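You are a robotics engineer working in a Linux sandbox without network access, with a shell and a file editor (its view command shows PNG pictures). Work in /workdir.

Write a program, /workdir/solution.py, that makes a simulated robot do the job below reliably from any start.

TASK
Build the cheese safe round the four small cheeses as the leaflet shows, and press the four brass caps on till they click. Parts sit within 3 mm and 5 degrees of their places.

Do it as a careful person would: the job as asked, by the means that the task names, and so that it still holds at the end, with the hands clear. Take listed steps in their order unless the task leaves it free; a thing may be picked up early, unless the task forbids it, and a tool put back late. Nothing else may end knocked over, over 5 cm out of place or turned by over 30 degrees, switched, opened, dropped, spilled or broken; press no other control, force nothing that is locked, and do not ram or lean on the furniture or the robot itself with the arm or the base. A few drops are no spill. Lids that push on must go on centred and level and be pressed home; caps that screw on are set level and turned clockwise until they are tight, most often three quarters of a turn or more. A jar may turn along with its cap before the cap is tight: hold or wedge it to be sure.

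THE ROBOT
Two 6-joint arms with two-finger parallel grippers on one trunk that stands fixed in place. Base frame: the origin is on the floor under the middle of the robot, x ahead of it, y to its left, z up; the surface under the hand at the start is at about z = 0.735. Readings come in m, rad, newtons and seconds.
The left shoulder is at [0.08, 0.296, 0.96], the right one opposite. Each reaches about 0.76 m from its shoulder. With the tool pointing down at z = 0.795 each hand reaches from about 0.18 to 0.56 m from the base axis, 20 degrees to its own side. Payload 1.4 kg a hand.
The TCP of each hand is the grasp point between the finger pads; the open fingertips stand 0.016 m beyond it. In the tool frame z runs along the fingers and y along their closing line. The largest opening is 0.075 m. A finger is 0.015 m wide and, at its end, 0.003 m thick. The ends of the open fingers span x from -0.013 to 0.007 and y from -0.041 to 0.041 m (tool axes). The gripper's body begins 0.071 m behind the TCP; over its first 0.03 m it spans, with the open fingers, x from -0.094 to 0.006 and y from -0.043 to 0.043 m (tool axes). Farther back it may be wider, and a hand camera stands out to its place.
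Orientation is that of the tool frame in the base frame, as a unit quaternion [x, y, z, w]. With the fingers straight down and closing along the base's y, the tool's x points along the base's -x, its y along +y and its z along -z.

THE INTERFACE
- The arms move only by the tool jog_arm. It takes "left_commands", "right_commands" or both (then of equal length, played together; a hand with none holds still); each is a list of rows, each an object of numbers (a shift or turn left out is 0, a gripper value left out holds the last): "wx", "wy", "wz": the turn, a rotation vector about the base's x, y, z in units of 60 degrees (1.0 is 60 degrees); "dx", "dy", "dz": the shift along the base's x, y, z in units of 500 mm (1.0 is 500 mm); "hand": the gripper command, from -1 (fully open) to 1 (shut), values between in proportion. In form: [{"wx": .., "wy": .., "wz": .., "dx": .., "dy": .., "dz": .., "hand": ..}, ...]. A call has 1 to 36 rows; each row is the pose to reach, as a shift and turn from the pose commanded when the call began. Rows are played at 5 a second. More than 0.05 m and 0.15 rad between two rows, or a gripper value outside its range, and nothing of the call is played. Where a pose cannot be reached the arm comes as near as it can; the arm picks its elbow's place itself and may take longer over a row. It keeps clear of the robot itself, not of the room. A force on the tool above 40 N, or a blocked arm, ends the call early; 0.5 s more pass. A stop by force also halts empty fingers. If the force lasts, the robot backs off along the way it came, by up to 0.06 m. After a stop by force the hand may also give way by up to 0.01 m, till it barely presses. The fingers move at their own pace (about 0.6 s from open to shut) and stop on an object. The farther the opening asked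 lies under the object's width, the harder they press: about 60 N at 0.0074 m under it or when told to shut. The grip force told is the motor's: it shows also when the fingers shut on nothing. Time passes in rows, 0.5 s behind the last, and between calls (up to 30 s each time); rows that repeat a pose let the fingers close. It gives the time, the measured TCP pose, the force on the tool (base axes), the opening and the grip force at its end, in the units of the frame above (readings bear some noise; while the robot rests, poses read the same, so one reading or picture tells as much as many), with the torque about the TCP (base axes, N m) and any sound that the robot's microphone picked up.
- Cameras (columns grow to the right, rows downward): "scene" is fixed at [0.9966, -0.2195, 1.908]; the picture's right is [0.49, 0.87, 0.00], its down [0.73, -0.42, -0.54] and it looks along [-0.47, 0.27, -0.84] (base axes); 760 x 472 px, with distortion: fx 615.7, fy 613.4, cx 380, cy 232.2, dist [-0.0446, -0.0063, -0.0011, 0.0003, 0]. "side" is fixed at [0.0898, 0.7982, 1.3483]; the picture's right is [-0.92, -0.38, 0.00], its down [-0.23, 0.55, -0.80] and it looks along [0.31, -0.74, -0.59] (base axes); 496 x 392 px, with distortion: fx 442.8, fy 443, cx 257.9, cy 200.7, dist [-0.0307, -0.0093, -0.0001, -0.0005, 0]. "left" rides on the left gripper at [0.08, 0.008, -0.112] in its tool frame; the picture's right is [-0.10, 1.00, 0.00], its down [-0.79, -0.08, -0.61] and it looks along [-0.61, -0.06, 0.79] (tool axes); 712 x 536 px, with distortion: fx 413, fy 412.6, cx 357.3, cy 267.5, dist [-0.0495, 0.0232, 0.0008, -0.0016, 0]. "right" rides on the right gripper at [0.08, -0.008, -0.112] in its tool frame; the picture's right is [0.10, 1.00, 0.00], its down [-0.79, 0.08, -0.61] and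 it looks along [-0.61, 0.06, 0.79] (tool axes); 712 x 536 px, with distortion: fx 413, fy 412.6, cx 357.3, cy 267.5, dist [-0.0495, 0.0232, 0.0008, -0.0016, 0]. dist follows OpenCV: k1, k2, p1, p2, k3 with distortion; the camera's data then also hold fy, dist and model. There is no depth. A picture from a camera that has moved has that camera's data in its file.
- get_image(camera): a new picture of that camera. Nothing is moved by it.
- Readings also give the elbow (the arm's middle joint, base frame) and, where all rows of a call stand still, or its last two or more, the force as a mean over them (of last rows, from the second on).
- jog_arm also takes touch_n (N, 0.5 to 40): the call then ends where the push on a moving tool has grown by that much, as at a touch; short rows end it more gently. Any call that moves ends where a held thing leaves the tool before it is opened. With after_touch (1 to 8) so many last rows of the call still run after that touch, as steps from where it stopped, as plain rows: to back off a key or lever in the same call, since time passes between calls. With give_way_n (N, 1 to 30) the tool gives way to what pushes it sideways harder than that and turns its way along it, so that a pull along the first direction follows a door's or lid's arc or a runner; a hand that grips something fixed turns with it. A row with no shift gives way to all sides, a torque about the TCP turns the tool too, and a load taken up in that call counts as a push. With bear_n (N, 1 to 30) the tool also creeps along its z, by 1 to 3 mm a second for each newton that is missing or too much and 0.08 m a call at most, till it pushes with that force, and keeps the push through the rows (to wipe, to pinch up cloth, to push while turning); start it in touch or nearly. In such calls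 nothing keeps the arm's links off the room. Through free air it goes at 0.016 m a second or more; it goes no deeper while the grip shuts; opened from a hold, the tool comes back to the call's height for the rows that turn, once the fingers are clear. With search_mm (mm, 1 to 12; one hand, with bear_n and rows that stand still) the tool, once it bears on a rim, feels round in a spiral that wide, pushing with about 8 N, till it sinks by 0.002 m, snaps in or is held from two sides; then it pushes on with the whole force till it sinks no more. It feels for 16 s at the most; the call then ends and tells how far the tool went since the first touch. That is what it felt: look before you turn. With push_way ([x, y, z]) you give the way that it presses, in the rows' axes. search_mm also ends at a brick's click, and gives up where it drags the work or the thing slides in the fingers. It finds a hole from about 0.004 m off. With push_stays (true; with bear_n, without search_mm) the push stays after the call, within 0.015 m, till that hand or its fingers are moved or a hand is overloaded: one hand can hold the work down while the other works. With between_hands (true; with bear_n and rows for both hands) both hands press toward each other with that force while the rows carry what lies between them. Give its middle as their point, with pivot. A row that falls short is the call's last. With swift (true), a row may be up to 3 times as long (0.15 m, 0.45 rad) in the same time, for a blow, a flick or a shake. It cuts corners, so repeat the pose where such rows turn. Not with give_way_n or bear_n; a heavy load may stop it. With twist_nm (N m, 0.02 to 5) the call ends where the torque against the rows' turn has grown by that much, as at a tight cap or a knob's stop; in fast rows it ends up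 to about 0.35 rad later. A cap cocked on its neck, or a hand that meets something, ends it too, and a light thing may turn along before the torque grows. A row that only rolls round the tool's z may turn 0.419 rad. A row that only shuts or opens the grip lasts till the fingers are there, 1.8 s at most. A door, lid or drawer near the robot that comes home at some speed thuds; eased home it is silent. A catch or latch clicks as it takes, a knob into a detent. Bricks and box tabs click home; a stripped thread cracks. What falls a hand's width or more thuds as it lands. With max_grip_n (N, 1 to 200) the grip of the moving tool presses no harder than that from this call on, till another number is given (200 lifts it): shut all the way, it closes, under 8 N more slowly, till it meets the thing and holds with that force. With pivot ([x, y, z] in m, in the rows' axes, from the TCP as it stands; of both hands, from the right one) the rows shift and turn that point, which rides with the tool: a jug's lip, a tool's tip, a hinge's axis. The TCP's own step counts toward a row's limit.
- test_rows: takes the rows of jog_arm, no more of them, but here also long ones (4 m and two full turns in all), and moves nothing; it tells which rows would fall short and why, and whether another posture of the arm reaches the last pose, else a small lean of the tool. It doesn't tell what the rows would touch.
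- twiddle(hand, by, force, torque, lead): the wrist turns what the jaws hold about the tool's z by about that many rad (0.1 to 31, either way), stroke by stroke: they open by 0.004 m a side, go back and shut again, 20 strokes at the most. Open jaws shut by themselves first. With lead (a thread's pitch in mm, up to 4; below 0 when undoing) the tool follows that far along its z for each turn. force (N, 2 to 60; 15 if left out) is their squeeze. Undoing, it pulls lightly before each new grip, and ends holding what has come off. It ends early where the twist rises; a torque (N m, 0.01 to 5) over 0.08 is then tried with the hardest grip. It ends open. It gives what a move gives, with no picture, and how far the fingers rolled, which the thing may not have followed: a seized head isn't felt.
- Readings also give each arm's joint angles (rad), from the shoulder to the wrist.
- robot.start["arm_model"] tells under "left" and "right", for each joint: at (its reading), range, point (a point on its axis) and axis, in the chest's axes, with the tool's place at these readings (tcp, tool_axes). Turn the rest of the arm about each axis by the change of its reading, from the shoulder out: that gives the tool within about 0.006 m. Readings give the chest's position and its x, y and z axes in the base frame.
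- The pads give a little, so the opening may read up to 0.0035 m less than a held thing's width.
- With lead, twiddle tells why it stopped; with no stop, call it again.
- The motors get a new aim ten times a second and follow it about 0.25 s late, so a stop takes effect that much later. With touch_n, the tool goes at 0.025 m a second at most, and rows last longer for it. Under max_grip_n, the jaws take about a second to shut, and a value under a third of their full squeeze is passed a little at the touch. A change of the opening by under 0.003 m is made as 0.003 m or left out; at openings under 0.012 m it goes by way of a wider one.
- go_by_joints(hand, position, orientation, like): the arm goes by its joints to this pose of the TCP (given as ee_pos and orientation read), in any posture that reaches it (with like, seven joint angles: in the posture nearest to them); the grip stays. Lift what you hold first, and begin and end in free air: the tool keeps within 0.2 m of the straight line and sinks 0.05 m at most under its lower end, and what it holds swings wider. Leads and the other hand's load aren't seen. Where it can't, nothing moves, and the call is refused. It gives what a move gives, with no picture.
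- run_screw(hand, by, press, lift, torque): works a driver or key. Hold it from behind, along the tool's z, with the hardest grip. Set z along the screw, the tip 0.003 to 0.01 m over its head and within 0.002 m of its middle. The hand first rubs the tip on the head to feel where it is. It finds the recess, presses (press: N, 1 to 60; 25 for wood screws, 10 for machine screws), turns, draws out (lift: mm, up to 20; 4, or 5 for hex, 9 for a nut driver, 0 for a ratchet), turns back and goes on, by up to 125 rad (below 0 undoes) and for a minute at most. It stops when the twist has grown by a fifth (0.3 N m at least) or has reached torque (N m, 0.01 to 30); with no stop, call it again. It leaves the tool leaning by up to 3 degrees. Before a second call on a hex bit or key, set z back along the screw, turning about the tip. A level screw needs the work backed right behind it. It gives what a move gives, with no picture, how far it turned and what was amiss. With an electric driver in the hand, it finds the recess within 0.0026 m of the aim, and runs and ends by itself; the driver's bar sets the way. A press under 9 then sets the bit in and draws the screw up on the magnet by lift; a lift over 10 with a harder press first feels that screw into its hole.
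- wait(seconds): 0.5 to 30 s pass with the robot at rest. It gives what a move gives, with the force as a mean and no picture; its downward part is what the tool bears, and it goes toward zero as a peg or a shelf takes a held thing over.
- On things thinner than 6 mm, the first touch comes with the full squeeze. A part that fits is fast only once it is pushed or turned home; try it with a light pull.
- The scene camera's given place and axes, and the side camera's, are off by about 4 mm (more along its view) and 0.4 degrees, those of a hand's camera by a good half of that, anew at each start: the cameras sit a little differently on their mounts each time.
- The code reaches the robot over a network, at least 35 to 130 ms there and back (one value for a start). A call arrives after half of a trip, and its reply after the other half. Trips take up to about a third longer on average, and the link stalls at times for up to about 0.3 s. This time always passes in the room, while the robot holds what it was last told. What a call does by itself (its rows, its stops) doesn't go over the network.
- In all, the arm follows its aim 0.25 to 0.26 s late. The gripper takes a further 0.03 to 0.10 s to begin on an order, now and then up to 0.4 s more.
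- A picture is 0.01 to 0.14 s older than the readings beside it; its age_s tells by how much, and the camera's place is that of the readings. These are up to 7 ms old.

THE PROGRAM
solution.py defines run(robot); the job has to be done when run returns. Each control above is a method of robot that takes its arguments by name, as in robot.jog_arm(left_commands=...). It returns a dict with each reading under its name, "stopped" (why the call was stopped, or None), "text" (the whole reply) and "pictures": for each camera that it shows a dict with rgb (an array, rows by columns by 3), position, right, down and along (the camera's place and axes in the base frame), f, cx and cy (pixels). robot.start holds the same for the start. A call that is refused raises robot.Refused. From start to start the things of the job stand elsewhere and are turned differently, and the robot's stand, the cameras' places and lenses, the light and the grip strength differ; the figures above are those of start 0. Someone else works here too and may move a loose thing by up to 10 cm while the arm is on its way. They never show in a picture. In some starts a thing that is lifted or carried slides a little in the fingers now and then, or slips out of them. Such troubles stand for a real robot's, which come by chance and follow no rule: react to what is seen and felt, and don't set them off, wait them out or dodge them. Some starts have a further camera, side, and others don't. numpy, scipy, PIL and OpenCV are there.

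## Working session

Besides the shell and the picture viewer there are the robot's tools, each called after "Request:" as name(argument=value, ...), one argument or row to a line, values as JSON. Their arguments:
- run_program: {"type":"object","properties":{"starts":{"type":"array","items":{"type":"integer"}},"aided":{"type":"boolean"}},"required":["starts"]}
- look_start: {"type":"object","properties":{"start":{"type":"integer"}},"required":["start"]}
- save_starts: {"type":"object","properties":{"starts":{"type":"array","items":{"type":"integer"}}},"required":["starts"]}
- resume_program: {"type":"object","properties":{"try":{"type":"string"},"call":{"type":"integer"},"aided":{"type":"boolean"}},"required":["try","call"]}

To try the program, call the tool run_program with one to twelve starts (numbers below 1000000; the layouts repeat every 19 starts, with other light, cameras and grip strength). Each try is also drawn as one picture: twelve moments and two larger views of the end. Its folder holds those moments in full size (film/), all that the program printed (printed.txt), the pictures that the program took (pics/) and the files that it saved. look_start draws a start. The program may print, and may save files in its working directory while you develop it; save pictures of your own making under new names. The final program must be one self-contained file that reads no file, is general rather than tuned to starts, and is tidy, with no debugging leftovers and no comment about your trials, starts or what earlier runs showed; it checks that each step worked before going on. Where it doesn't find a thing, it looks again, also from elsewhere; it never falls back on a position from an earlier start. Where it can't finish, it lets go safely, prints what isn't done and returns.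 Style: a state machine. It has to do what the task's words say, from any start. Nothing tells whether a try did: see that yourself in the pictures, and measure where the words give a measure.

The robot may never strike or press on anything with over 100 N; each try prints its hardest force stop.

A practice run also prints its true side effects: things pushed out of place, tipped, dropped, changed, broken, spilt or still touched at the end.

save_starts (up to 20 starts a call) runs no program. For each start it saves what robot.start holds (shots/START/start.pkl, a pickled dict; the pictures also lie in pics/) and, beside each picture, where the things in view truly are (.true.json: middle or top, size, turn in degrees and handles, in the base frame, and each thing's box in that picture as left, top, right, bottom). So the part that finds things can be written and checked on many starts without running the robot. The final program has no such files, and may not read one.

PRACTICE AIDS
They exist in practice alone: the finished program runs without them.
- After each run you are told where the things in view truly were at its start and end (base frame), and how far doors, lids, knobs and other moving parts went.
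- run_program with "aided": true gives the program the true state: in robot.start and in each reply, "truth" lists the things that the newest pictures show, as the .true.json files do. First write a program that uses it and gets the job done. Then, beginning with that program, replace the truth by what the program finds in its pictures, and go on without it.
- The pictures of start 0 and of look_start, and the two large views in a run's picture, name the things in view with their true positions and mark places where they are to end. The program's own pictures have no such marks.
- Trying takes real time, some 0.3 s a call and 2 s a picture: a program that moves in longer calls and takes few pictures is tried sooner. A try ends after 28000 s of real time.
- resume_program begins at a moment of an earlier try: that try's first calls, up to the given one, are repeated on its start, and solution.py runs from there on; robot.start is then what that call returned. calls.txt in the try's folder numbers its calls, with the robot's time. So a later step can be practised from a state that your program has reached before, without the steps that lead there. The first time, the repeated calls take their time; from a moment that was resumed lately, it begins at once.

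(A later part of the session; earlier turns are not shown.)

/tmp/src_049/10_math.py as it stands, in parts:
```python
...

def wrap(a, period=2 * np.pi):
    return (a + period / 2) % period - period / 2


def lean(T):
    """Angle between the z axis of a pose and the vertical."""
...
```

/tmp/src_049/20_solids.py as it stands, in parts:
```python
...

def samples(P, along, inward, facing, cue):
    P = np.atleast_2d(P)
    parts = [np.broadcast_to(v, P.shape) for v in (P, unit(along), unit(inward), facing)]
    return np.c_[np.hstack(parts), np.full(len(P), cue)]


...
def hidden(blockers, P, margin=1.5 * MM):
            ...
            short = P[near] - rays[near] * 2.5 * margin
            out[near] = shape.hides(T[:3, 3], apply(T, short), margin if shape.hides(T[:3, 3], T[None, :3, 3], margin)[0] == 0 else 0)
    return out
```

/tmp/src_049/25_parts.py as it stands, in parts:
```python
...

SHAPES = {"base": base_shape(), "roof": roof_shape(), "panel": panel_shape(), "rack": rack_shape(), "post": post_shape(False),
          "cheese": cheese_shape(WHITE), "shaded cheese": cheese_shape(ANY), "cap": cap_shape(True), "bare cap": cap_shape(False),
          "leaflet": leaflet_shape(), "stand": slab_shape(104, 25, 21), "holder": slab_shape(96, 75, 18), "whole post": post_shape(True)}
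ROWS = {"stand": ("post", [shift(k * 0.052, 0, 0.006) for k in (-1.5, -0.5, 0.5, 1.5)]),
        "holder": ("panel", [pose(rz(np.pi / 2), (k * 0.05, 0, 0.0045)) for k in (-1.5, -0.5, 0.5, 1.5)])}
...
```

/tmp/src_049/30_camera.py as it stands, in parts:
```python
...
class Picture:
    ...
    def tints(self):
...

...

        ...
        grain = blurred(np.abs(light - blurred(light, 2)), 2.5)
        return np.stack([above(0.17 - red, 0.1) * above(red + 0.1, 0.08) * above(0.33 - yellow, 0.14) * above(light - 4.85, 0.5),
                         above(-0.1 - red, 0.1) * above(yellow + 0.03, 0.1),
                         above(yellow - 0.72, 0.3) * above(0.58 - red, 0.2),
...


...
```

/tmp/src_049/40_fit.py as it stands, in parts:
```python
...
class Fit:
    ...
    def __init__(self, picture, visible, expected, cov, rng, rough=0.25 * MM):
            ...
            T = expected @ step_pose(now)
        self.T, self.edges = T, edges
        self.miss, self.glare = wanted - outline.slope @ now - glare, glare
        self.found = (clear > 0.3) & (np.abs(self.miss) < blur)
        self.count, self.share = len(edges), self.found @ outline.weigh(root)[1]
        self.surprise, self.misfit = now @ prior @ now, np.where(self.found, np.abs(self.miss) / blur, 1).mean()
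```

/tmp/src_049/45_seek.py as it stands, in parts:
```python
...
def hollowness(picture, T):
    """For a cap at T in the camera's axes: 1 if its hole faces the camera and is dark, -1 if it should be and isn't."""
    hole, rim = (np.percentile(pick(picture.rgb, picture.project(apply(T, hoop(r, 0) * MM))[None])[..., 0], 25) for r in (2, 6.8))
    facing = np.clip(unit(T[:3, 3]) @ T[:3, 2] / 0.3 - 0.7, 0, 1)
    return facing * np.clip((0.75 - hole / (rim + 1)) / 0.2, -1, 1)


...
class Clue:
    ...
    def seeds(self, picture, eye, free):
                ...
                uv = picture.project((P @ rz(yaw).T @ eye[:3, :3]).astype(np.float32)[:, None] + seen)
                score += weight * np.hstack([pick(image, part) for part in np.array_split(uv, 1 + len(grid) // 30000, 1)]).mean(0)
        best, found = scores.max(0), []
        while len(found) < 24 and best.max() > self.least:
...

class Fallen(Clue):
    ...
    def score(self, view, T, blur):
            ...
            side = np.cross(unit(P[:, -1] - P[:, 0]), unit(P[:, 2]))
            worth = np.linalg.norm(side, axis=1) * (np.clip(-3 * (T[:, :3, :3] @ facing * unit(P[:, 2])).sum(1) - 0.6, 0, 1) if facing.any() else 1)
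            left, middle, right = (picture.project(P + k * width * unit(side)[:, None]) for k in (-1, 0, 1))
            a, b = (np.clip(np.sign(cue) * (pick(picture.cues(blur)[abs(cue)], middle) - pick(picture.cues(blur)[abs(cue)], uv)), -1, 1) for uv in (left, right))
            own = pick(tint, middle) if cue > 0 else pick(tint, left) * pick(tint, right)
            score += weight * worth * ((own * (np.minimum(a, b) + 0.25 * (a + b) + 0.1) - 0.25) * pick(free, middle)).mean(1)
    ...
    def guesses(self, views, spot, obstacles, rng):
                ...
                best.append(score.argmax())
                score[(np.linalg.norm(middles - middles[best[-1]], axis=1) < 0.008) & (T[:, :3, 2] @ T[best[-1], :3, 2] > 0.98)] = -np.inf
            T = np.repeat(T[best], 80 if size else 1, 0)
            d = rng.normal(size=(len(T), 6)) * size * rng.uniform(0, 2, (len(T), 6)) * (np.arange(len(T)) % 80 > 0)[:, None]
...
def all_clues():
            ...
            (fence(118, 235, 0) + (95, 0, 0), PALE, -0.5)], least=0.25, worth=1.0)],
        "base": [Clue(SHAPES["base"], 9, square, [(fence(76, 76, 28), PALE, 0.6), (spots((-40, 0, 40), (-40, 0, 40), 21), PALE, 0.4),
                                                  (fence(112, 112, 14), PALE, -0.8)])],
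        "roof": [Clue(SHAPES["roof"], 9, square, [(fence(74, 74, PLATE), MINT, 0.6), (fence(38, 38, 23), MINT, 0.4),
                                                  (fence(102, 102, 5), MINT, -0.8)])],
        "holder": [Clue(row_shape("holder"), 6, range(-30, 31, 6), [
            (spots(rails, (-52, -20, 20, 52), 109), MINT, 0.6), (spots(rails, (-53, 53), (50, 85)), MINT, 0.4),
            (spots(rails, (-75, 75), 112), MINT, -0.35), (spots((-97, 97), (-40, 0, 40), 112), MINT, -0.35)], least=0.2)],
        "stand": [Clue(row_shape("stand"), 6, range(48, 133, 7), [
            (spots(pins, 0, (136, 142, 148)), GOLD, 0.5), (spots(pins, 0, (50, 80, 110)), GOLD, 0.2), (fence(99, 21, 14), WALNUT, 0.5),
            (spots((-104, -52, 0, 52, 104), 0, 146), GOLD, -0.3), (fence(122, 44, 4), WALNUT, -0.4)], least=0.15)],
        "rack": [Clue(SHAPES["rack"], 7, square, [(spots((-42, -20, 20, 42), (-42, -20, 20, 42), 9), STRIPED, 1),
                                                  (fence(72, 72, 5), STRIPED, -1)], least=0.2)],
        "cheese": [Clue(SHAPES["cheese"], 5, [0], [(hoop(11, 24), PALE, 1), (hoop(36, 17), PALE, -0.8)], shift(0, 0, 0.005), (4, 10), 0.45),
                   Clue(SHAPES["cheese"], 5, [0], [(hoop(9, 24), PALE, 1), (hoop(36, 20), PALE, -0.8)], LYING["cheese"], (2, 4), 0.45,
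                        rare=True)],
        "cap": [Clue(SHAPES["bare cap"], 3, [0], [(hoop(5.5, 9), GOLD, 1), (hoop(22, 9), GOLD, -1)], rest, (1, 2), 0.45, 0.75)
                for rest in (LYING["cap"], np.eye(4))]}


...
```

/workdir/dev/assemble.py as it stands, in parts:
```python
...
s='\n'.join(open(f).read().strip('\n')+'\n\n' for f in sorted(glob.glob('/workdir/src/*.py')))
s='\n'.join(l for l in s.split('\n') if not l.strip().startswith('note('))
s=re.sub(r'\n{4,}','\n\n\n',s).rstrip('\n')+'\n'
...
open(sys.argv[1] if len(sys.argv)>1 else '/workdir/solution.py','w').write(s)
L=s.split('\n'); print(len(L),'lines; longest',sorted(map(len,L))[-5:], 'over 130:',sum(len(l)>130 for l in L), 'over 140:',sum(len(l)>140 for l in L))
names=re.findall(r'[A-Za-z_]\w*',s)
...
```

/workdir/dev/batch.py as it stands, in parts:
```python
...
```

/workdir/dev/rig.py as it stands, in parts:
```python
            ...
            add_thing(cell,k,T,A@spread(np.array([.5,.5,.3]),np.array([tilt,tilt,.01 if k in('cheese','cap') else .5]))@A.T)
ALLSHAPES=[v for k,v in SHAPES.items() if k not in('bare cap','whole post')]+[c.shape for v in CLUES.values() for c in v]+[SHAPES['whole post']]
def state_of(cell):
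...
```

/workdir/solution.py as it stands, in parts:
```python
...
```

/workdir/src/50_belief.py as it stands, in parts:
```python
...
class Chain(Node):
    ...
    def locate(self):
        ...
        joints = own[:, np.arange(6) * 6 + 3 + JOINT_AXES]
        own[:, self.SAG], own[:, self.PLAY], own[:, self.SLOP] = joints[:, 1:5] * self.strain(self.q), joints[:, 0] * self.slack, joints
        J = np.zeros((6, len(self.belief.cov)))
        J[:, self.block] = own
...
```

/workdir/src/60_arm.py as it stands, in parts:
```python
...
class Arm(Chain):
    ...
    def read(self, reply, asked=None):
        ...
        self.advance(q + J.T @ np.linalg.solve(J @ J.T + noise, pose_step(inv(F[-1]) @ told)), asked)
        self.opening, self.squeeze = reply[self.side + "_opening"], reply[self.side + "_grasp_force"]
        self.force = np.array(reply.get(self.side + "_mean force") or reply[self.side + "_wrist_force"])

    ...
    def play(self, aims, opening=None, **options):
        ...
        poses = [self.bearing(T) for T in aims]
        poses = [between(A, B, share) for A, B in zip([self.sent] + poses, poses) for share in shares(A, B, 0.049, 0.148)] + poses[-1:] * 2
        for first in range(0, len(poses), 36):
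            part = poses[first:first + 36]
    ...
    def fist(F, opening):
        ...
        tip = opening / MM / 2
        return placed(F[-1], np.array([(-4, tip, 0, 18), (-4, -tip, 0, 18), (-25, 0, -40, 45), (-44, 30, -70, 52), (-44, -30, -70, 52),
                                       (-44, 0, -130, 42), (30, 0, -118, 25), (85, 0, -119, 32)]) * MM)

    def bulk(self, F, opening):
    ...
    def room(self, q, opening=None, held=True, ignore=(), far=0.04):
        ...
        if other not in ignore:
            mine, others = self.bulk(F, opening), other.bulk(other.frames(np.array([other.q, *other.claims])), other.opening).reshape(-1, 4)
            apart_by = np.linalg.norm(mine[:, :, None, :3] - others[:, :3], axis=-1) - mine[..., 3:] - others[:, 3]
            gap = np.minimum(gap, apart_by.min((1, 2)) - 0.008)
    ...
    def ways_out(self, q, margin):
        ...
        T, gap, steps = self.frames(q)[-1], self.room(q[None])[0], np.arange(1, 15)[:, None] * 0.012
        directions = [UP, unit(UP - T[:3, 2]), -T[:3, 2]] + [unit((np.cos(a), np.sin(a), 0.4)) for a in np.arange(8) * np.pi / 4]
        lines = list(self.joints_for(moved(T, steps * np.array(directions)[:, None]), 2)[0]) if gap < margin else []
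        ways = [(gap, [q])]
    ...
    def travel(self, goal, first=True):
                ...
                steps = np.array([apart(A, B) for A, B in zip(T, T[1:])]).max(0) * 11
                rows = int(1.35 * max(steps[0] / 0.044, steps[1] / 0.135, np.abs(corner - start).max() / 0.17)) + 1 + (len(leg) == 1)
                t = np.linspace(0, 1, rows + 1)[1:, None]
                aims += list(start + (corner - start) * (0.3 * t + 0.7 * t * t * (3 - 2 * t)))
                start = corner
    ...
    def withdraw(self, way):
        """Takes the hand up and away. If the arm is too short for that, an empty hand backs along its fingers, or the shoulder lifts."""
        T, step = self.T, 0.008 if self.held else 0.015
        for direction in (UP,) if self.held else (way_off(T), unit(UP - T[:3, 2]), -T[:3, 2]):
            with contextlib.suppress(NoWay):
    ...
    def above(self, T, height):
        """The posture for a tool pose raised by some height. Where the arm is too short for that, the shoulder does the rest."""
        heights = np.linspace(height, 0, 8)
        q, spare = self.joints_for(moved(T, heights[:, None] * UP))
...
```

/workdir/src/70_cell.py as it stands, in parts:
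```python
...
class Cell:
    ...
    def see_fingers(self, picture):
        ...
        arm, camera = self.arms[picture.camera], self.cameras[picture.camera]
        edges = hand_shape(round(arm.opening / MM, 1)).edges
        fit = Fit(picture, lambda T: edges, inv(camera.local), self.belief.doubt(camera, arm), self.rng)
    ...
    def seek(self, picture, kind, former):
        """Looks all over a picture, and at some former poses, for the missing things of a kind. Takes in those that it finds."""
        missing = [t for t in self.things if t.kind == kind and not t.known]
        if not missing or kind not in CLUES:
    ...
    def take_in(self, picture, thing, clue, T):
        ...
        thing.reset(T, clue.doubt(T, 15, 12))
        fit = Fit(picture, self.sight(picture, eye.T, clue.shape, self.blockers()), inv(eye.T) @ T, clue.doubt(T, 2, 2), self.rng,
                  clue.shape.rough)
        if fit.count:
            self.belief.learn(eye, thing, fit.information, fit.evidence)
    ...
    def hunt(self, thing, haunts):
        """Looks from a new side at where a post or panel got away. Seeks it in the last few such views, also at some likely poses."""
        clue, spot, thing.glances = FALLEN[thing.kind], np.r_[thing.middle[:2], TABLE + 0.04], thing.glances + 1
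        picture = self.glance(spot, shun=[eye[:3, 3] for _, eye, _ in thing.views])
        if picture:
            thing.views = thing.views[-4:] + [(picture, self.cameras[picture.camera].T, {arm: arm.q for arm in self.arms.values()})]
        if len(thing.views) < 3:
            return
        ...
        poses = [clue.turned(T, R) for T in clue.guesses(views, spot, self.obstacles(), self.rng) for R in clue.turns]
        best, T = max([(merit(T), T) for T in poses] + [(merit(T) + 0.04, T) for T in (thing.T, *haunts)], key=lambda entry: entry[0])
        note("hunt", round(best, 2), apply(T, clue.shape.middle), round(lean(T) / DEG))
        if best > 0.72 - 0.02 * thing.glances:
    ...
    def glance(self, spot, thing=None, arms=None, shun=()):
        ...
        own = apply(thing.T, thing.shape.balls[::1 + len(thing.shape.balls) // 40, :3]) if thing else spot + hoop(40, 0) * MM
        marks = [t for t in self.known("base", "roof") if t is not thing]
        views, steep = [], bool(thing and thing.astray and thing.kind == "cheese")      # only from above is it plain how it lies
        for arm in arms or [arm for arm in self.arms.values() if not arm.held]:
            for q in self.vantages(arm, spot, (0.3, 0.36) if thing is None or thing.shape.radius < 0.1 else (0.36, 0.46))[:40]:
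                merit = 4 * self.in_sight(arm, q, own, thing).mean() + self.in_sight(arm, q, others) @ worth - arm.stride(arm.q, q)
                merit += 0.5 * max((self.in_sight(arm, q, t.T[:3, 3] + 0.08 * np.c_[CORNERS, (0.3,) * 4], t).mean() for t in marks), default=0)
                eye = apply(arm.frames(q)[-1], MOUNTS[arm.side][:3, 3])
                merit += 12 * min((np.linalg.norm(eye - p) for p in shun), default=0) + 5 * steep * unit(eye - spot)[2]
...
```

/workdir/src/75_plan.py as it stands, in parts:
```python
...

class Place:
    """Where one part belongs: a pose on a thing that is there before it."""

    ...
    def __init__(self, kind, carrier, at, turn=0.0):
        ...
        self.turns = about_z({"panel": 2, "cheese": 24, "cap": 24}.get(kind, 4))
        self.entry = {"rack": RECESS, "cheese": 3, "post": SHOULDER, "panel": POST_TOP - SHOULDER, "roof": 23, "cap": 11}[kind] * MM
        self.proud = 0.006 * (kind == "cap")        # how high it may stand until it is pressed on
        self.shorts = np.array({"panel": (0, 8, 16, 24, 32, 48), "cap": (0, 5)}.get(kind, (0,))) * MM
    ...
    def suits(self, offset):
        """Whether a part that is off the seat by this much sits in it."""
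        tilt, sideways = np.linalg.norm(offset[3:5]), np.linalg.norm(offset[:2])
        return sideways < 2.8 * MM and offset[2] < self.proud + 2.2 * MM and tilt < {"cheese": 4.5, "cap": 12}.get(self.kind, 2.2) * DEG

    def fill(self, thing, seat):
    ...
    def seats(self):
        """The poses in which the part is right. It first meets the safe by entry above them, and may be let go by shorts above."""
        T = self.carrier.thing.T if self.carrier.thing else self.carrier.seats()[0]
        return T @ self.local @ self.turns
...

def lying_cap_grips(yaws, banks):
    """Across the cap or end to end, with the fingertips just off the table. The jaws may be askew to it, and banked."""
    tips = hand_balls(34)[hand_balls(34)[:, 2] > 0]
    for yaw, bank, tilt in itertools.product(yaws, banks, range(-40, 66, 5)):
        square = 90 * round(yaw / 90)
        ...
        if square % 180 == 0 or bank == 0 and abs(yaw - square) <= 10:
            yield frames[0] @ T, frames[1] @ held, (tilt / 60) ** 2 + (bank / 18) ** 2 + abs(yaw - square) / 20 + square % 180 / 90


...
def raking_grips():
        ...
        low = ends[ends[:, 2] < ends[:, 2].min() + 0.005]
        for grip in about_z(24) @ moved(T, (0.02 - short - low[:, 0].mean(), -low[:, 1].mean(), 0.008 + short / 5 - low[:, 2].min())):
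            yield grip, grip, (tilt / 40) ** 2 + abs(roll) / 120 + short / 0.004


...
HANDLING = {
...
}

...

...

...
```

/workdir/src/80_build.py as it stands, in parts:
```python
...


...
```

```bash
cd /workdir && cat > /tmp/e.py <<'EOF'
exec(open('dev/ed.py').read())
sub('10_math.py',('''def wrap(a, period=2 * np.pi):
    return (a + period / 2) % period - period / 2


''',''))
sub('20_solids.py',('''facing, cue)



def rim''','''facing, cue)


def rim'''),
('''            out[near] = shape.hides(T[:3, 3], apply(T, short), margin if shape.hides(T[:3, 3], T[None, :3, 3], margin)[0] == 0 else 0)
''','''            grazes_eye = shape.hides(T[:3, 3], T[None, :3, 3], margin)[0]
            out[near] = shape.hides(T[:3, 3], apply(T, short), 0 if grazes_eye else margin)
'''))
block('25_parts.py','SHAPES = {"base"','ROWS = {','''SHAPES = {"base": base_shape(), "roof": roof_shape(), "panel": panel_shape(), "rack": rack_shape(), "leaflet": leaflet_shape(),
          "post": post_shape(False), "whole post": post_shape(True), "cap": cap_shape(True), "bare cap": cap_shape(False),
          "cheese": cheese_shape(WHITE), "shaded cheese": cheese_shape(ANY),
          "stand": slab_shape(104, 25, 21), "holder": slab_shape(96, 75, 18)}
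''')
sub('30_camera.py',('''        return np.stack([above(0.17 - red, 0.1) * above(red + 0.1, 0.08) * above(0.33 - yellow, 0.14) * above(light - 4.85, 0.5),
''','''        neutral = above(0.17 - red, 0.1) * above(red + 0.1, 0.08) * above(0.33 - yellow, 0.14)
        return np.stack([neutral * above(light - 4.85, 0.5),
'''))
sub('40_fit.py',('''        self.T, self.edges = T, edges
        self.miss, self.glare = wanted - outline.slope @ now - glare, glare
        self.found = (clear > 0.3) & (np.abs(self.miss) < blur)
        self.count, self.share = len(edges), self.found @ outline.weigh(root)[1]
        self.surprise, self.misfit = now @ prior @ now, np.where(self.found, np.abs(self.miss) / blur, 1).mean()
''','''        miss = np.abs(wanted - outline.slope @ now - glare)
        found = (clear > 0.3) & (miss < blur)
        note_fit(self, edges, found)
        self.T, self.count, self.share = T, len(edges), found @ outline.weigh(root)[1]
        self.surprise, self.misfit = now @ prior @ now, np.where(found, miss / blur, 1).mean()
'''))
sub('45_seek.py',
('''    hole, rim = (np.percentile(pick(picture.rgb, picture.project(apply(T, hoop(r, 0) * MM))[None])[..., 0], 25) for r in (2, 6.8))
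    facing = np.clip(unit(T[:3, 3]) @ T[:3, 2] / 0.3 - 0.7, 0, 1)
    return facing * np.clip((0.75 - hole / (rim + 1)) / 0.2, -1, 1)
''','''    rings = [picture.project(apply(T, hoop(radius, 0) * MM))[None] for radius in (2, 6.8)]
    hole, wall = (np.percentile(pick(picture.rgb, uv)[..., 0], 25) for uv in rings)
    facing = np.clip(unit(T[:3, 3]) @ T[:3, 2] / 0.3 - 0.7, 0, 1)
    return facing * np.clip((0.75 - hole / (wall + 1)) / 0.2, -1, 1)
'''),
('''                score += weight * np.hstack([pick(image, part) for part in np.array_split(uv, 1 + len(grid) // 30000, 1)]).mean(0)
''','''                parts = np.array_split(uv, 1 + len(grid) // 30000, 1)
                score += weight * np.hstack([pick(image, part) for part in parts]).mean(0)
'''),
('''            worth = np.linalg.norm(side, axis=1) * (np.clip(-3 * (T[:, :3, :3] @ facing * unit(P[:, 2])).sum(1) - 0.6, 0, 1) if facing.any() else 1)
''','''            frontal = np.clip(-3 * (T[:, :3, :3] @ facing * unit(P[:, 2])).sum(1) - 0.6, 0, 1) if facing.any() else 1
            worth, image = np.linalg.norm(side, axis=1) * frontal, picture.cues(blur)[abs(cue)]
'''),
('''            a, b = (np.clip(np.sign(cue) * (pick(picture.cues(blur)[abs(cue)], middle) - pick(picture.cues(blur)[abs(cue)], uv)), -1, 1) for uv in (left, right))
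''','''            a, b = (np.clip(np.sign(cue) * (pick(image, middle) - pick(image, uv)), -1, 1) for uv in (left, right))
'''),
('''                score[(np.linalg.norm(middles - middles[best[-1]], axis=1) < 0.008) & (T[:, :3, 2] @ T[best[-1], :3, 2] > 0.98)] = -np.inf
''','''                parallel = T[:, :3, 2] @ T[best[-1], :3, 2] > 0.98
                score[parallel & (np.linalg.norm(middles - middles[best[-1]], axis=1) < 0.008)] = -np.inf
'''),
('''        "base": [Clue(SHAPES["base"], 9, square, [(fence(76, 76, 28), PALE, 0.6), (spots((-40, 0, 40), (-40, 0, 40), 21), PALE, 0.4),
                                                  (fence(112, 112, 14), PALE, -0.8)])],
        "roof": [Clue(SHAPES["roof"], 9, square, [(fence(74, 74, PLATE), MINT, 0.6), (fence(38, 38, 23), MINT, 0.4),
                                                  (fence(102, 102, 5), MINT, -0.8)])],
''','''        "base": [Clue(SHAPES["base"], 9, square, [
            (fence(76, 76, 28), PALE, 0.6), (spots((-40, 0, 40), (-40, 0, 40), 21), PALE, 0.4),
            (fence(112, 112, 14), PALE, -0.8)])],
        "roof": [Clue(SHAPES["roof"], 9, square, [
            (fence(74, 74, PLATE), MINT, 0.6), (fence(38, 38, 23), MINT, 0.4), (fence(102, 102, 5), MINT, -0.8)])],
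'''),
('''            (spots(pins, 0, (136, 142, 148)), GOLD, 0.5), (spots(pins, 0, (50, 80, 110)), GOLD, 0.2), (fence(99, 21, 14), WALNUT, 0.5),
            (spots((-104, -52, 0, 52, 104), 0, 146), GOLD, -0.3), (fence(122, 44, 4), WALNUT, -0.4)], least=0.15)],
        "rack": [Clue(SHAPES["rack"], 7, square, [(spots((-42, -20, 20, 42), (-42, -20, 20, 42), 9), STRIPED, 1),
                                                  (fence(72, 72, 5), STRIPED, -1)], least=0.2)],
        "cheese": [Clue(SHAPES["cheese"], 5, [0], [(hoop(11, 24), PALE, 1), (hoop(36, 17), PALE, -0.8)], shift(0, 0, 0.005), (4, 10), 0.45),
                   Clue(SHAPES["cheese"], 5, [0], [(hoop(9, 24), PALE, 1), (hoop(36, 20), PALE, -0.8)], LYING["cheese"], (2, 4), 0.45,
                        rare=True)],
''','''            (spots(pins, 0, (136, 142, 148)), GOLD, 0.5), (spots(pins, 0, (50, 80, 110)), GOLD, 0.2),
            (fence(99, 21, 14), WALNUT, 0.5), (spots((-104, -52, 0, 52, 104), 0, 146), GOLD, -0.3),
            (fence(122, 44, 4), WALNUT, -0.4)], least=0.15)],
        "rack": [Clue(SHAPES["rack"], 7, square, [
            (spots((-42, -20, 20, 42), (-42, -20, 20, 42), 9), STRIPED, 1), (fence(72, 72, 5), STRIPED, -1)], least=0.2)],
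        "cheese": [Clue(SHAPES["cheese"], 5, [0], [(hoop(11, 24), PALE, 1), (hoop(36, 17), PALE, -0.8)],
                        shift(0, 0, 0.005), (4, 10), 0.45),
                   Clue(SHAPES["cheese"], 5, [0], [(hoop(9, 24), PALE, 1), (hoop(36, 20), PALE, -0.8)],
                        LYING["cheese"], (2, 4), 0.45, rare=True)],
'''))
sub('50_belief.py',('''        own[:, self.SAG], own[:, self.PLAY], own[:, self.SLOP] = joints[:, 1:5] * self.strain(self.q), joints[:, 0] * self.slack, joints
''','''        own[:, self.SAG] = joints[:, 1:5] * self.strain(self.q)
        own[:, self.PLAY], own[:, self.SLOP] = joints[:, 0] * self.slack, joints
'''))
sub('60_arm.py',
('''        self.opening, self.squeeze = reply[self.side + "_opening"], reply[self.side + "_grasp_force"]
''','''        self.opening = reply[self.side + "_opening"]
'''),
('''        poses = [between(A, B, share) for A, B in zip([self.sent] + poses, poses) for share in shares(A, B, 0.049, 0.148)] + poses[-1:] * 2
''','''        legs = zip([self.sent] + poses, poses)
        poses = [between(A, B, share) for A, B in legs for share in shares(A, B, 0.049, 0.148)] + poses[-1:] * 2
'''),
('''        return placed(F[-1], np.array([(-4, tip, 0, 18), (-4, -tip, 0, 18), (-25, 0, -40, 45), (-44, 30, -70, 52), (-44, -30, -70, 52),
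                                       (-44, 0, -130, 42), (30, 0, -118, 25), (85, 0, -119, 32)]) * MM)
''','''        balls = [(-4, tip, 0, 18), (-4, -tip, 0, 18), (-25, 0, -40, 45), (-44, 30, -70, 52), (-44, -30, -70, 52),
                 (-44, 0, -130, 42), (30, 0, -118, 25), (85, 0, -119, 32)]
        return placed(F[-1], np.array(balls) * MM)
'''),
('''            mine, others = self.bulk(F, opening), other.bulk(other.frames(np.array([other.q, *other.claims])), other.opening).reshape(-1, 4)
''','''            mine = self.bulk(F, opening)
            others = other.bulk(other.frames(np.array([other.q, *other.claims])), other.opening).reshape(-1, 4)
'''),
('''        directions = [UP, unit(UP - T[:3, 2]), -T[:3, 2]] + [unit((np.cos(a), np.sin(a), 0.4)) for a in np.arange(8) * np.pi / 4]
''','''        aside = [unit((np.cos(a), np.sin(a), 0.4)) for a in np.arange(8) * np.pi / 4]
        directions = [UP, unit(UP - T[:3, 2]), -T[:3, 2], *aside]
'''),
('''                rows = int(1.35 * max(steps[0] / 0.044, steps[1] / 0.135, np.abs(corner - start).max() / 0.17)) + 1 + (len(leg) == 1)
                t = np.linspace(0, 1, rows + 1)[1:, None]
''','''                length = max(steps[0] / 0.044, steps[1] / 0.135, np.abs(corner - start).max() / 0.17)
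                t = np.linspace(0, 1, int(1.35 * length) + 2 + (len(leg) == 1))[1:, None]
'''),
('''        """Takes the hand up and away. If the arm is too short for that, an empty hand backs along its fingers, or the shoulder lifts."""
''','''        """Takes the hand up and away.
        If the arm is too short for that, an empty hand backs along its fingers, or the shoulder lifts."""
'''),
('''        """The posture for a tool pose raised by some height. Where the arm is too short for that, the shoulder does the rest."""
''','''        """The posture for a tool pose raised by some height. If the arm is too short for that, the shoulder does the rest."""
'''))
sub('70_cell.py',
('''        """Looks all over a picture, and at some former poses, for the missing things of a kind. Takes in those that it finds."""
''','''        """Looks all over a picture, and at some former poses, for the missing things of a kind. Takes in what it finds."""
'''),
('''        fit = Fit(picture, self.sight(picture, eye.T, clue.shape, self.blockers()), inv(eye.T) @ T, clue.doubt(T, 2, 2), self.rng,
                  clue.shape.rough)
''','''        visible = self.sight(picture, eye.T, clue.shape, self.blockers())
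        fit = Fit(picture, visible, inv(eye.T) @ T, clue.doubt(T, 2, 2), self.rng, clue.shape.rough)
'''),
('''        """Looks from a new side at where a post or panel got away. Seeks it in the last few such views, also at some likely poses."""
''','''        """Looks from a new side at where a post or panel got away.
        Seeks it in the last few such views: anywhere near, and at some likely poses."""
'''),
('''            thing.views = thing.views[-4:] + [(picture, self.cameras[picture.camera].T, {arm: arm.q for arm in self.arms.values()})]
''','''            view = picture, self.cameras[picture.camera].T, {arm: arm.q for arm in self.arms.values()}
            thing.views = thing.views[-4:] + [view]
'''),
('''        best, T = max([(merit(T), T) for T in poses] + [(merit(T) + 0.04, T) for T in (thing.T, *haunts)], key=lambda entry: entry[0])
''','''        rated = [(merit(T), T) for T in poses] + [(merit(T) + 0.04, T) for T in (thing.T, *haunts)]
        best, T = max(rated, key=lambda entry: entry[0])
'''),
('''        marks = [t for t in self.known("base", "roof") if t is not thing]
        views, steep = [], bool(thing and thing.astray and thing.kind == "cheese")      # only from above is it plain how it lies
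''','''        marks = [(t.T[:3, 3] + 0.08 * np.c_[CORNERS, (0.3,) * 4], t) for t in self.known("base", "roof") if t is not thing]
        views, steep = [], bool(thing and thing.astray and thing.kind == "cheese")      # from above it is plain how it lies
'''),
('''                merit = 4 * self.in_sight(arm, q, own, thing).mean() + self.in_sight(arm, q, others) @ worth - arm.stride(arm.q, q)
                merit += 0.5 * max((self.in_sight(arm, q, t.T[:3, 3] + 0.08 * np.c_[CORNERS, (0.3,) * 4], t).mean() for t in marks), default=0)
''','''                merit = 4 * self.in_sight(arm, q, own, thing).mean() + self.in_sight(arm, q, others) @ worth
                merit += 0.5 * max((self.in_sight(arm, q, *mark).mean() for mark in marks), default=0) - arm.stride(arm.q, q)
'''))
sub('75_plan.py',
('''        self.entry = {"rack": RECESS, "cheese": 3, "post": SHOULDER, "panel": POST_TOP - SHOULDER, "roof": 23, "cap": 11}[kind] * MM
''','''        self.entry = ENTRIES[kind] * MM             # how high above its seat it first meets the safe
'''),
('''class Place:
''','''ENTRIES = {"rack": RECESS, "cheese": 3, "post": SHOULDER, "panel": POST_TOP - SHOULDER, "roof": 23, "cap": 11}


class Place:
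'''),
('''        tilt, sideways = np.linalg.norm(offset[3:5]), np.linalg.norm(offset[:2])
        return sideways < 2.8 * MM and offset[2] < self.proud + 2.2 * MM and tilt < {"cheese": 4.5, "cap": 12}.get(self.kind, 2.2) * DEG
''','''        level = np.linalg.norm(offset[3:5]) < {"cheese": 4.5, "cap": 12}.get(self.kind, 2.2) * DEG
        return level and np.linalg.norm(offset[:2]) < 2.8 * MM and offset[2] < self.proud + 2.2 * MM
'''),
('''        """The poses in which the part is right. It first meets the safe by entry above them, and may be let go by shorts above."""
''','''        """The poses in which the part is right. It may be let go above them, by one of the shorts."""
'''),
('''            yield frames[0] @ T, frames[1] @ held, (tilt / 60) ** 2 + (bank / 18) ** 2 + abs(yaw - square) / 20 + square % 180 / 90
''','''            cost = (tilt / 60) ** 2 + (bank / 18) ** 2 + abs(yaw - square) / 20 + square % 180 / 90
            yield frames[0] @ T, frames[1] @ held, cost
'''),
('''        for grip in about_z(24) @ moved(T, (0.02 - short - low[:, 0].mean(), -low[:, 1].mean(), 0.008 + short / 5 - low[:, 2].min())):
''','''        way = 0.02 - short - low[:, 0].mean(), -low[:, 1].mean(), 0.008 + short / 5 - low[:, 2].min()
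        for grip in about_z(24) @ moved(T, way):
'''),
('''ALONG_POST = [''','''def along_panel(xs):
    return [(x, 107, abs(x) / 30) for x in xs]


ALONG_POST = ['''),
('''upright_grips(2, [(x, 107, abs(x) / 30) for x in range(-40, 41, 20)], range(-30, 81, 10))''','''upright_grips(2, along_panel(range(-40, 41, 20)), range(-30, 81, 10))'''),
('''    "awkward cap": Handling(18, 7, 9, 35, lying_cap_grips([a + b for a in range(0, 360, 90) for b in range(-20, 21, 10)], (-12, 0, 12))),
''','''    "awkward cap": Handling(18, 7, 9, 35, lying_cap_grips([a + b for a in range(0, 360, 90) for b in range(-20, 21, 10)])),
'''),
('''lying_cap_grips((0, 180), (-12, 0, 12))''','''lying_cap_grips((0, 180))'''),
('''def lying_cap_grips(yaws, banks):''','''def lying_cap_grips(yaws):'''),
('''itertools.product(yaws, banks, range(-40, 66, 5))''','''itertools.product(yaws, (-12, 0, 12), range(-40, 66, 5))'''),
('''    "fallen panel": Handling(12, 60, 6, 45, [*upright_grips(2, [(x, 107, abs(x) / 30) for x in range(-45, 46, 15)], range(-60, 81, 10)),
                                             *upright_grips(2, [(-56, z, 1.5) for z in range(45, 106, 12)], range(20, 91, 10))]),
''','''    "fallen panel": Handling(12, 60, 6, 45, [
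        *upright_grips(2, along_panel(range(-45, 46, 15)), range(-60, 81, 10)),
        *upright_grips(2, [(-56, z, 1.5) for z in range(45, 106, 12)], range(20, 91, 10))]),
'''),
('''    cost = np.vstack([along(arm, T, [UP * short], how.ajar, [thing], above, need) + short / place.fall for short in place.shorts])
''','''    cost = np.vstack([along(arm, T, [UP * short], how.ajar, [thing], above, need) + short / place.fall
                      for short in place.shorts])
'''),
('''            cost = self.how.costs + 8 * (1 - ways @ unit((arm.root - thing.middle) * (1, 1, 0))) + cell.rng.uniform(0, whim, len(T))
''','''            homeward = ways @ unit((arm.root - thing.middle) * (1, 1, 0))
            cost = self.how.costs + 8 * (1 - homeward) + cell.rng.uniform(0, whim, len(T))
'''),
('''    poses = (pose(None, free)[:, None] @ about_z(18) @ moved(rest, -apply(rest, thing.shape.middle) * (1, 1, 0))).reshape(-1, 4, 4)
''','''    centred = moved(rest, -apply(rest, thing.shape.middle) * (1, 1, 0))
    poses = (pose(None, free)[:, None] @ about_z(18) @ centred).reshape(-1, 4, 4)
'''))
sub('80_build.py',
('''round(arm.opening / MM, 1), arm.squeeze)''','''round(arm.opening / MM, 1))'''),
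('''        """Brings the load above its place, and the other hand to where its camera sees both: to several spots, if doubt is left."""
''','''        """Brings the load above its place, and the other hand to where its camera sees both: anew, while doubt is left."""
'''),
('''        low = (1, -1)[np.argmin(awkwardness(arm, tools, self.how.width, [thing], -1) + self.cell.rng.uniform(0, 0.3 + self.retries, 2))]
''','''        costs = awkwardness(arm, tools, self.how.width, [thing], -1)
        low = (1, -1)[np.argmin(costs + self.cell.rng.uniform(0, 0.3 + self.retries, 2))]
'''),
('''                arm.jiggle(self.push(moved(self.seat() @ aim(low, end), -0.006 * UP) @ inv(thing.local), apply(thing.local, end * TONGUE), -UP), 0.7)
''','''                deeper = moved(self.seat() @ aim(low, end), -0.006 * UP) @ inv(thing.local)
                arm.jiggle(self.push(deeper, apply(thing.local, end * TONGUE), -UP), 0.7)
'''),
('''        print("Not done: " + ", ".join(f"{count} x {kind}" for kind, count in left.items()) if left else "The cheese safe is built.")
''','''        undone = ", ".join(f"{count} x {kind}" for kind, count in left.items())
        print("Not done: " + undone if undone else "The cheese safe is built.")
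'''))
EOF
python3 /tmp/e.py; grep -n "def drawfit" -A10 dev/*.py | head -30; cat dev/load.py; grep -n "\.miss\b\|\.glare\|\.found\b\|\.squeeze" dev/rig.py dev/t.py dev/show.py dev/truth.py dev/load.py | cut -c1-160
```

```text
dev/load.py:12:def drawfit(pic,f,im=None,s=1):
dev/load.py-13-    if im is None: im=cv2.resize(pic.rgb.astype(np.uint8),None,fx=s,fy=s,interpolation=cv2.INTER_CUBIC)
dev/load.py-14-    if f.count:
dev/load.py-15-        uv=pic.project(apply(f.T,f.edges[:,AT])); dots(im,uv[f.found],(0,255,0),s); dots(im,uv[~f.found],(255,0,0),s)
dev/load.py-16-    return im
import glob,sys,pickle,os,json,time
sys.path.insert(0,'/workdir/dev')
for _f in sorted(glob.glob('/workdir/src/*.py')):
    exec(compile(open(_f).read(),_f,'exec'))
from sheet import sheet
from zoom import crop
np.set_printoptions(precision=3,suppress=True,linewidth=200)
def dots(im,uv,col,s=1,r=1):
    for u in uv:
        if abs(u).max()<3000: cv2.circle(im,tuple((((u+.5)*s-.5)*16).astype(int)),int(r*16),col,-1,cv2.LINE_AA,4)
    return im
def drawfit(pic,f,im=None,s=1):
    if im is None: im=cv2.resize(pic.rgb.astype(np.uint8),None,fx=s,fy=s,interpolation=cv2.INTER_CUBIC)
    if f.count:
        uv=pic.project(apply(f.T,f.edges[:,AT])); dots(im,uv[f.found],(0,255,0),s); dots(im,uv[~f.found],(255,0,0),s)
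    return im
dev/load.py:15:        uv=pic.project(apply(f.T,f.edges[:,AT])); dots(im,uv[f.found],(0,255,0),s); dots(im,uv[~f.found],(255,0,0),s)
```

```bash
cd /workdir && cat >> dev/load.py <<'EOF'
def wrap(a, period=2*np.pi): return (a+period/2)%period-period/2
def note_fit(f,edges,found): f.edges,f.found=edges,found
EOF
sed -i "s/startswith('note(')/startswith(('note(','note_fit('))/; s/>130/>128/; s/over 130/over 128/" dev/assemble.py
python3 dev/assemble.py /tmp/sol.py; awk 'length>128 {print FNR": "$0}' /tmp/sol.py; grep -n "^# ---" -B3 -A2 /tmp/sol.py | head -30; grep -n "note\|print" /tmp/sol.py; (time python3 dev/t.py 4) 2>&1 | tail -8 | cut -c1-200; cat dev/t.py | head -30
```

```text
2644 lines; longest [128, 128, 128, 128, 128] over 128: 0 over 140: 0
once: []
17-TABLE = 0.735
18-
19-
20:# ---------------------------------------------------------------- rigid motions
21-# A pose is a 4 x 4 matrix. A small change of one is six numbers: a shift, then a turn.
22-
--
116-    return np.arccos(np.clip(T[..., 2, 2], -1, 1))
117-
118-
119:# ---------------------------------------------------------------- solids and edges
120-
121-class Solid:
--
285-    return out
286-
287-
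288:# ---------------------------------------------------------------- the kit
289-# Sizes are in mm. Each part's origin is the middle of its foot, with z up as it stands in the safe.
290-
--
409-    return joined(SHAPES[kind], [(T, SHAPES[ROWS[kind][0]]) for T in ROWS[kind][1]])
410-
411-
412:# ---------------------------------------------------------------- the hand
413-# A finger's sections, in mm along the tool's z: its rear edge's x, and its inner and outer face's y from the pad.
414-
--
459-    (3, [(0, 0, 46), (-20, 45, 44), (-68, 74, 44)]), (4, [(0, 0, 44)]))]
460-
2164:                print("mishap:", trouble)
2639:        print("Not done: " + undone if undone else "The cheese safe is built.")
  File "/workdir/dev/t.py", line 12, in scan
    if not t.known and t.kind=='cap': t.local=pose(rz(heading(t.T[:3,2])),(*t.T[:2,3],TABLE))@shift(.011,0,0)@LYING['cap']
           ^^^^^^^
AttributeError: 'NoneType' object has no attribute 'known'

real	0m2.550s
user	0m3.657s
sys	0m0.159s
exec(open('/workdir/dev/rig.py').read()); exec(open('/workdir/dev/fake.py').read()); save=lambda *a,**k:0
n=int(sys.argv[1]); cell,F=staged(n); b=Builder(cell); b.steps=places(cell.known('base')[0]); b.yard=yard(*cell.known('base','roof','rack')); F.width=lambda k:b.how.width
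for t in cell.known('cap'):
    if t.middle[1]>.45: t.known=False
import inspect
F.heard=lambda:'snap' if any(f.function=='clinch' and f.frame.f_locals.get('force')==22 for f in inspect.stack(0)) else None
Place.suits=lambda p,o:True
LOADS.update({k:0 for k in LOADS})
Cell.study=lambda cell,cam,*w:{t:True for t in w}
def scan(cell,pic,*w):
    t=b.thing
    if not t.known and t.kind=='cap': t.local=pose(rz(heading(t.T[:3,2])),(*t.T[:2,3],TABLE))@shift(.011,0,0)@LYING['cap']
    t.known=t.sure=True; cell.unseen[:]=False
Cell.scan=scan
if len(sys.argv)<3: note=lambda *a:log(*a) if a[0]=='move' else 0; _l=log; log=lambda *a:0 if a[0]=='==' else _l(*a)
_path=Arm.path_to
def path_to(arm,goal,margin=.022):
    r=_path(arm,goal,margin)
    if not r: print('nopath',CALLS[0],arm.side,margin); pickle.dump(dict(state_of(cell),extra=dict(side=arm.side,goal=goal)),open('/tmp/noway%d.pkl'%n,'wb'))
    return r
Arm.path_to=path_to
t0=time.time(); drive(b,b.choose,most=4); print(time.time()-t0,F.rows,CALLS)
```

```bash
cd /workdir && python3 dev/t.py 4 v 2>&1 | head -30 | cut -c1-200; diff /tmp/src_049/60_arm.py src/60_arm.py
```

```text
[0] == choose
[0] == overview
Traceback (most recent call last):
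  File "/workdir/dev/t.py", line 22, in <module>
    t0=time.time(); drive(b,b.choose,most=4); print(time.time()-t0,F.rows,CALLS)
                    ~~~~~^^^^^^^^^^^^^^^^^^^
  File "<string>", line 116, in drive
  File "/workdir/src/80_build.py", line 55, in overview
    cell.scan(cell.shoot(name))
    ~~~~~~~~~^^^^^^^^^^^^^^^^^^
  File "/workdir/dev/t.py", line 12, in scan
    if not t.known and t.kind=='cap': t.local=pose(rz(heading(t.T[:3,2])),(*t.T[:2,3],TABLE))@shift(.011,0,0)@LYING['cap']
           ^^^^^^^
AttributeError: 'NoneType' object has no attribute 'known'
58c58
<         self.opening, self.squeeze = reply[self.side + "_opening"], reply[self.side + "_grasp_force"]
---
>         self.opening = reply[self.side + "_opening"]
78c78,79
<         poses = [between(A, B, share) for A, B in zip([self.sent] + poses, poses) for share in shares(A, B, 0.049, 0.148)] + poses[-1:] * 2
---
>         legs = zip([self.sent] + poses, poses)
>         poses = [between(A, B, share) for A, B in legs for share in shares(A, B, 0.049, 0.148)] + poses[-1:] * 2
121,122c122,124
<         return placed(F[-1], np.array([(-4, tip, 0, 18), (-4, -tip, 0, 18), (-25, 0, -40, 45), (-44, 30, -70, 52), (-44, -30, -70, 52),
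<                                        (-44, 0, -130, 42), (30, 0, -118, 25), (85, 0, -119, 32)]) * MM)
---
>         balls = [(-4, tip, 0, 18), (-4, -tip, 0, 18), (-25, 0, -40, 45), (-44, 30, -70, 52), (-44, -30, -70, 52),
>                  (-44, 0, -130, 42), (30, 0, -118, 25), (85, 0, -119, 32)]
>         return placed(F[-1], np.array(balls) * MM)
138c140,141
<             mine, others = self.bulk(F, opening), other.bulk(other.frames(np.array([other.q, *other.claims])), other.opening).reshape(-1, 4)
---
>             mine = self.bulk(F, opening)
>             others = other.bulk(other.frames(np.array([other.q, *other.claims])), other.opening).reshape(-1, 4)
159c162,163
<         directions = [UP, unit(UP - T[:3, 2]), -T[:3, 2]] + [unit((np.cos(a), np.sin(a), 0.4)) for a in np.arange(8) * np.pi / 4]
---
>         aside = [unit((np.cos(a), np.sin(a), 0.4)) for a in np.arange(8) * np.pi / 4]
>         directions = [UP, unit(UP - T[:3, 2]), -T[:3, 2], *aside]
245,246c249,250
<                 rows = int(1.35 * max(steps[0] / 0.044, steps[1] / 0.135, np.abs(corner - start).max() / 0.17)) + 1 + (len(leg) == 1)
<                 t = np.linspace(0, 1, rows + 1)[1:, None]
---
>                 length = max(steps[0] / 0.044, steps[1] / 0.135, np.abs(corner - start).max() / 0.17)
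>                 t = np.linspace(0, 1, int(1.35 * length) + 2 + (len(leg) == 1))[1:, None]
277c281,282
<         """Takes the hand up and away. If the arm is too short for that, an empty hand backs along its fingers, or the shoulder lifts."""
---
>         """Takes the hand up and away.
>         If the arm is too short for that, an empty hand backs along its fingers, or the shoulder lifts."""
294c299
<         """The posture for a tool pose raised by some height. Where the arm is too short for that, the shoulder does the rest."""
---
>         """The posture for a tool pose raised by some height. If the arm is too short for that, the shoulder does the rest."""
```

```bash
cd /workdir && python3 - <<'EOF'
p='dev/rig.py'; s=open(p).read()
s=s.replace("[v for k,v in SHAPES.items() if k not in('bare cap','whole post')]","[SHAPES[k] for k in ('base','roof','panel','rack','post','cheese','shaded cheese','cap','leaflet','stand','holder')]")
open(p,'w').write(s)
EOF
(time python3 dev/t.py 4) 2>&1 | tail -9 | cut -c1-200; python3 dev/assemble.py
```

```text
[715] move cap right 5.7 [ 0.65 -0.21  0.74] Place tilt 35 55 [0.39 0.21 0.89] [-8.67 -0.   14.16] 0.005
[759] HEARD snap
[762] == end
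The cheese safe is built.
79.23202013969421 4608 [763]

real	1m19.815s
user	1m53.671s
sys	0m1.476s
2644 lines; longest [128, 128, 128, 128, 128] over 128: 0 over 140: 0
once: []
```

```bash
cd /workdir && cp solution.py /tmp/final_050.py && cp dev/batch.py solution.py
```

```text
(no output)
```

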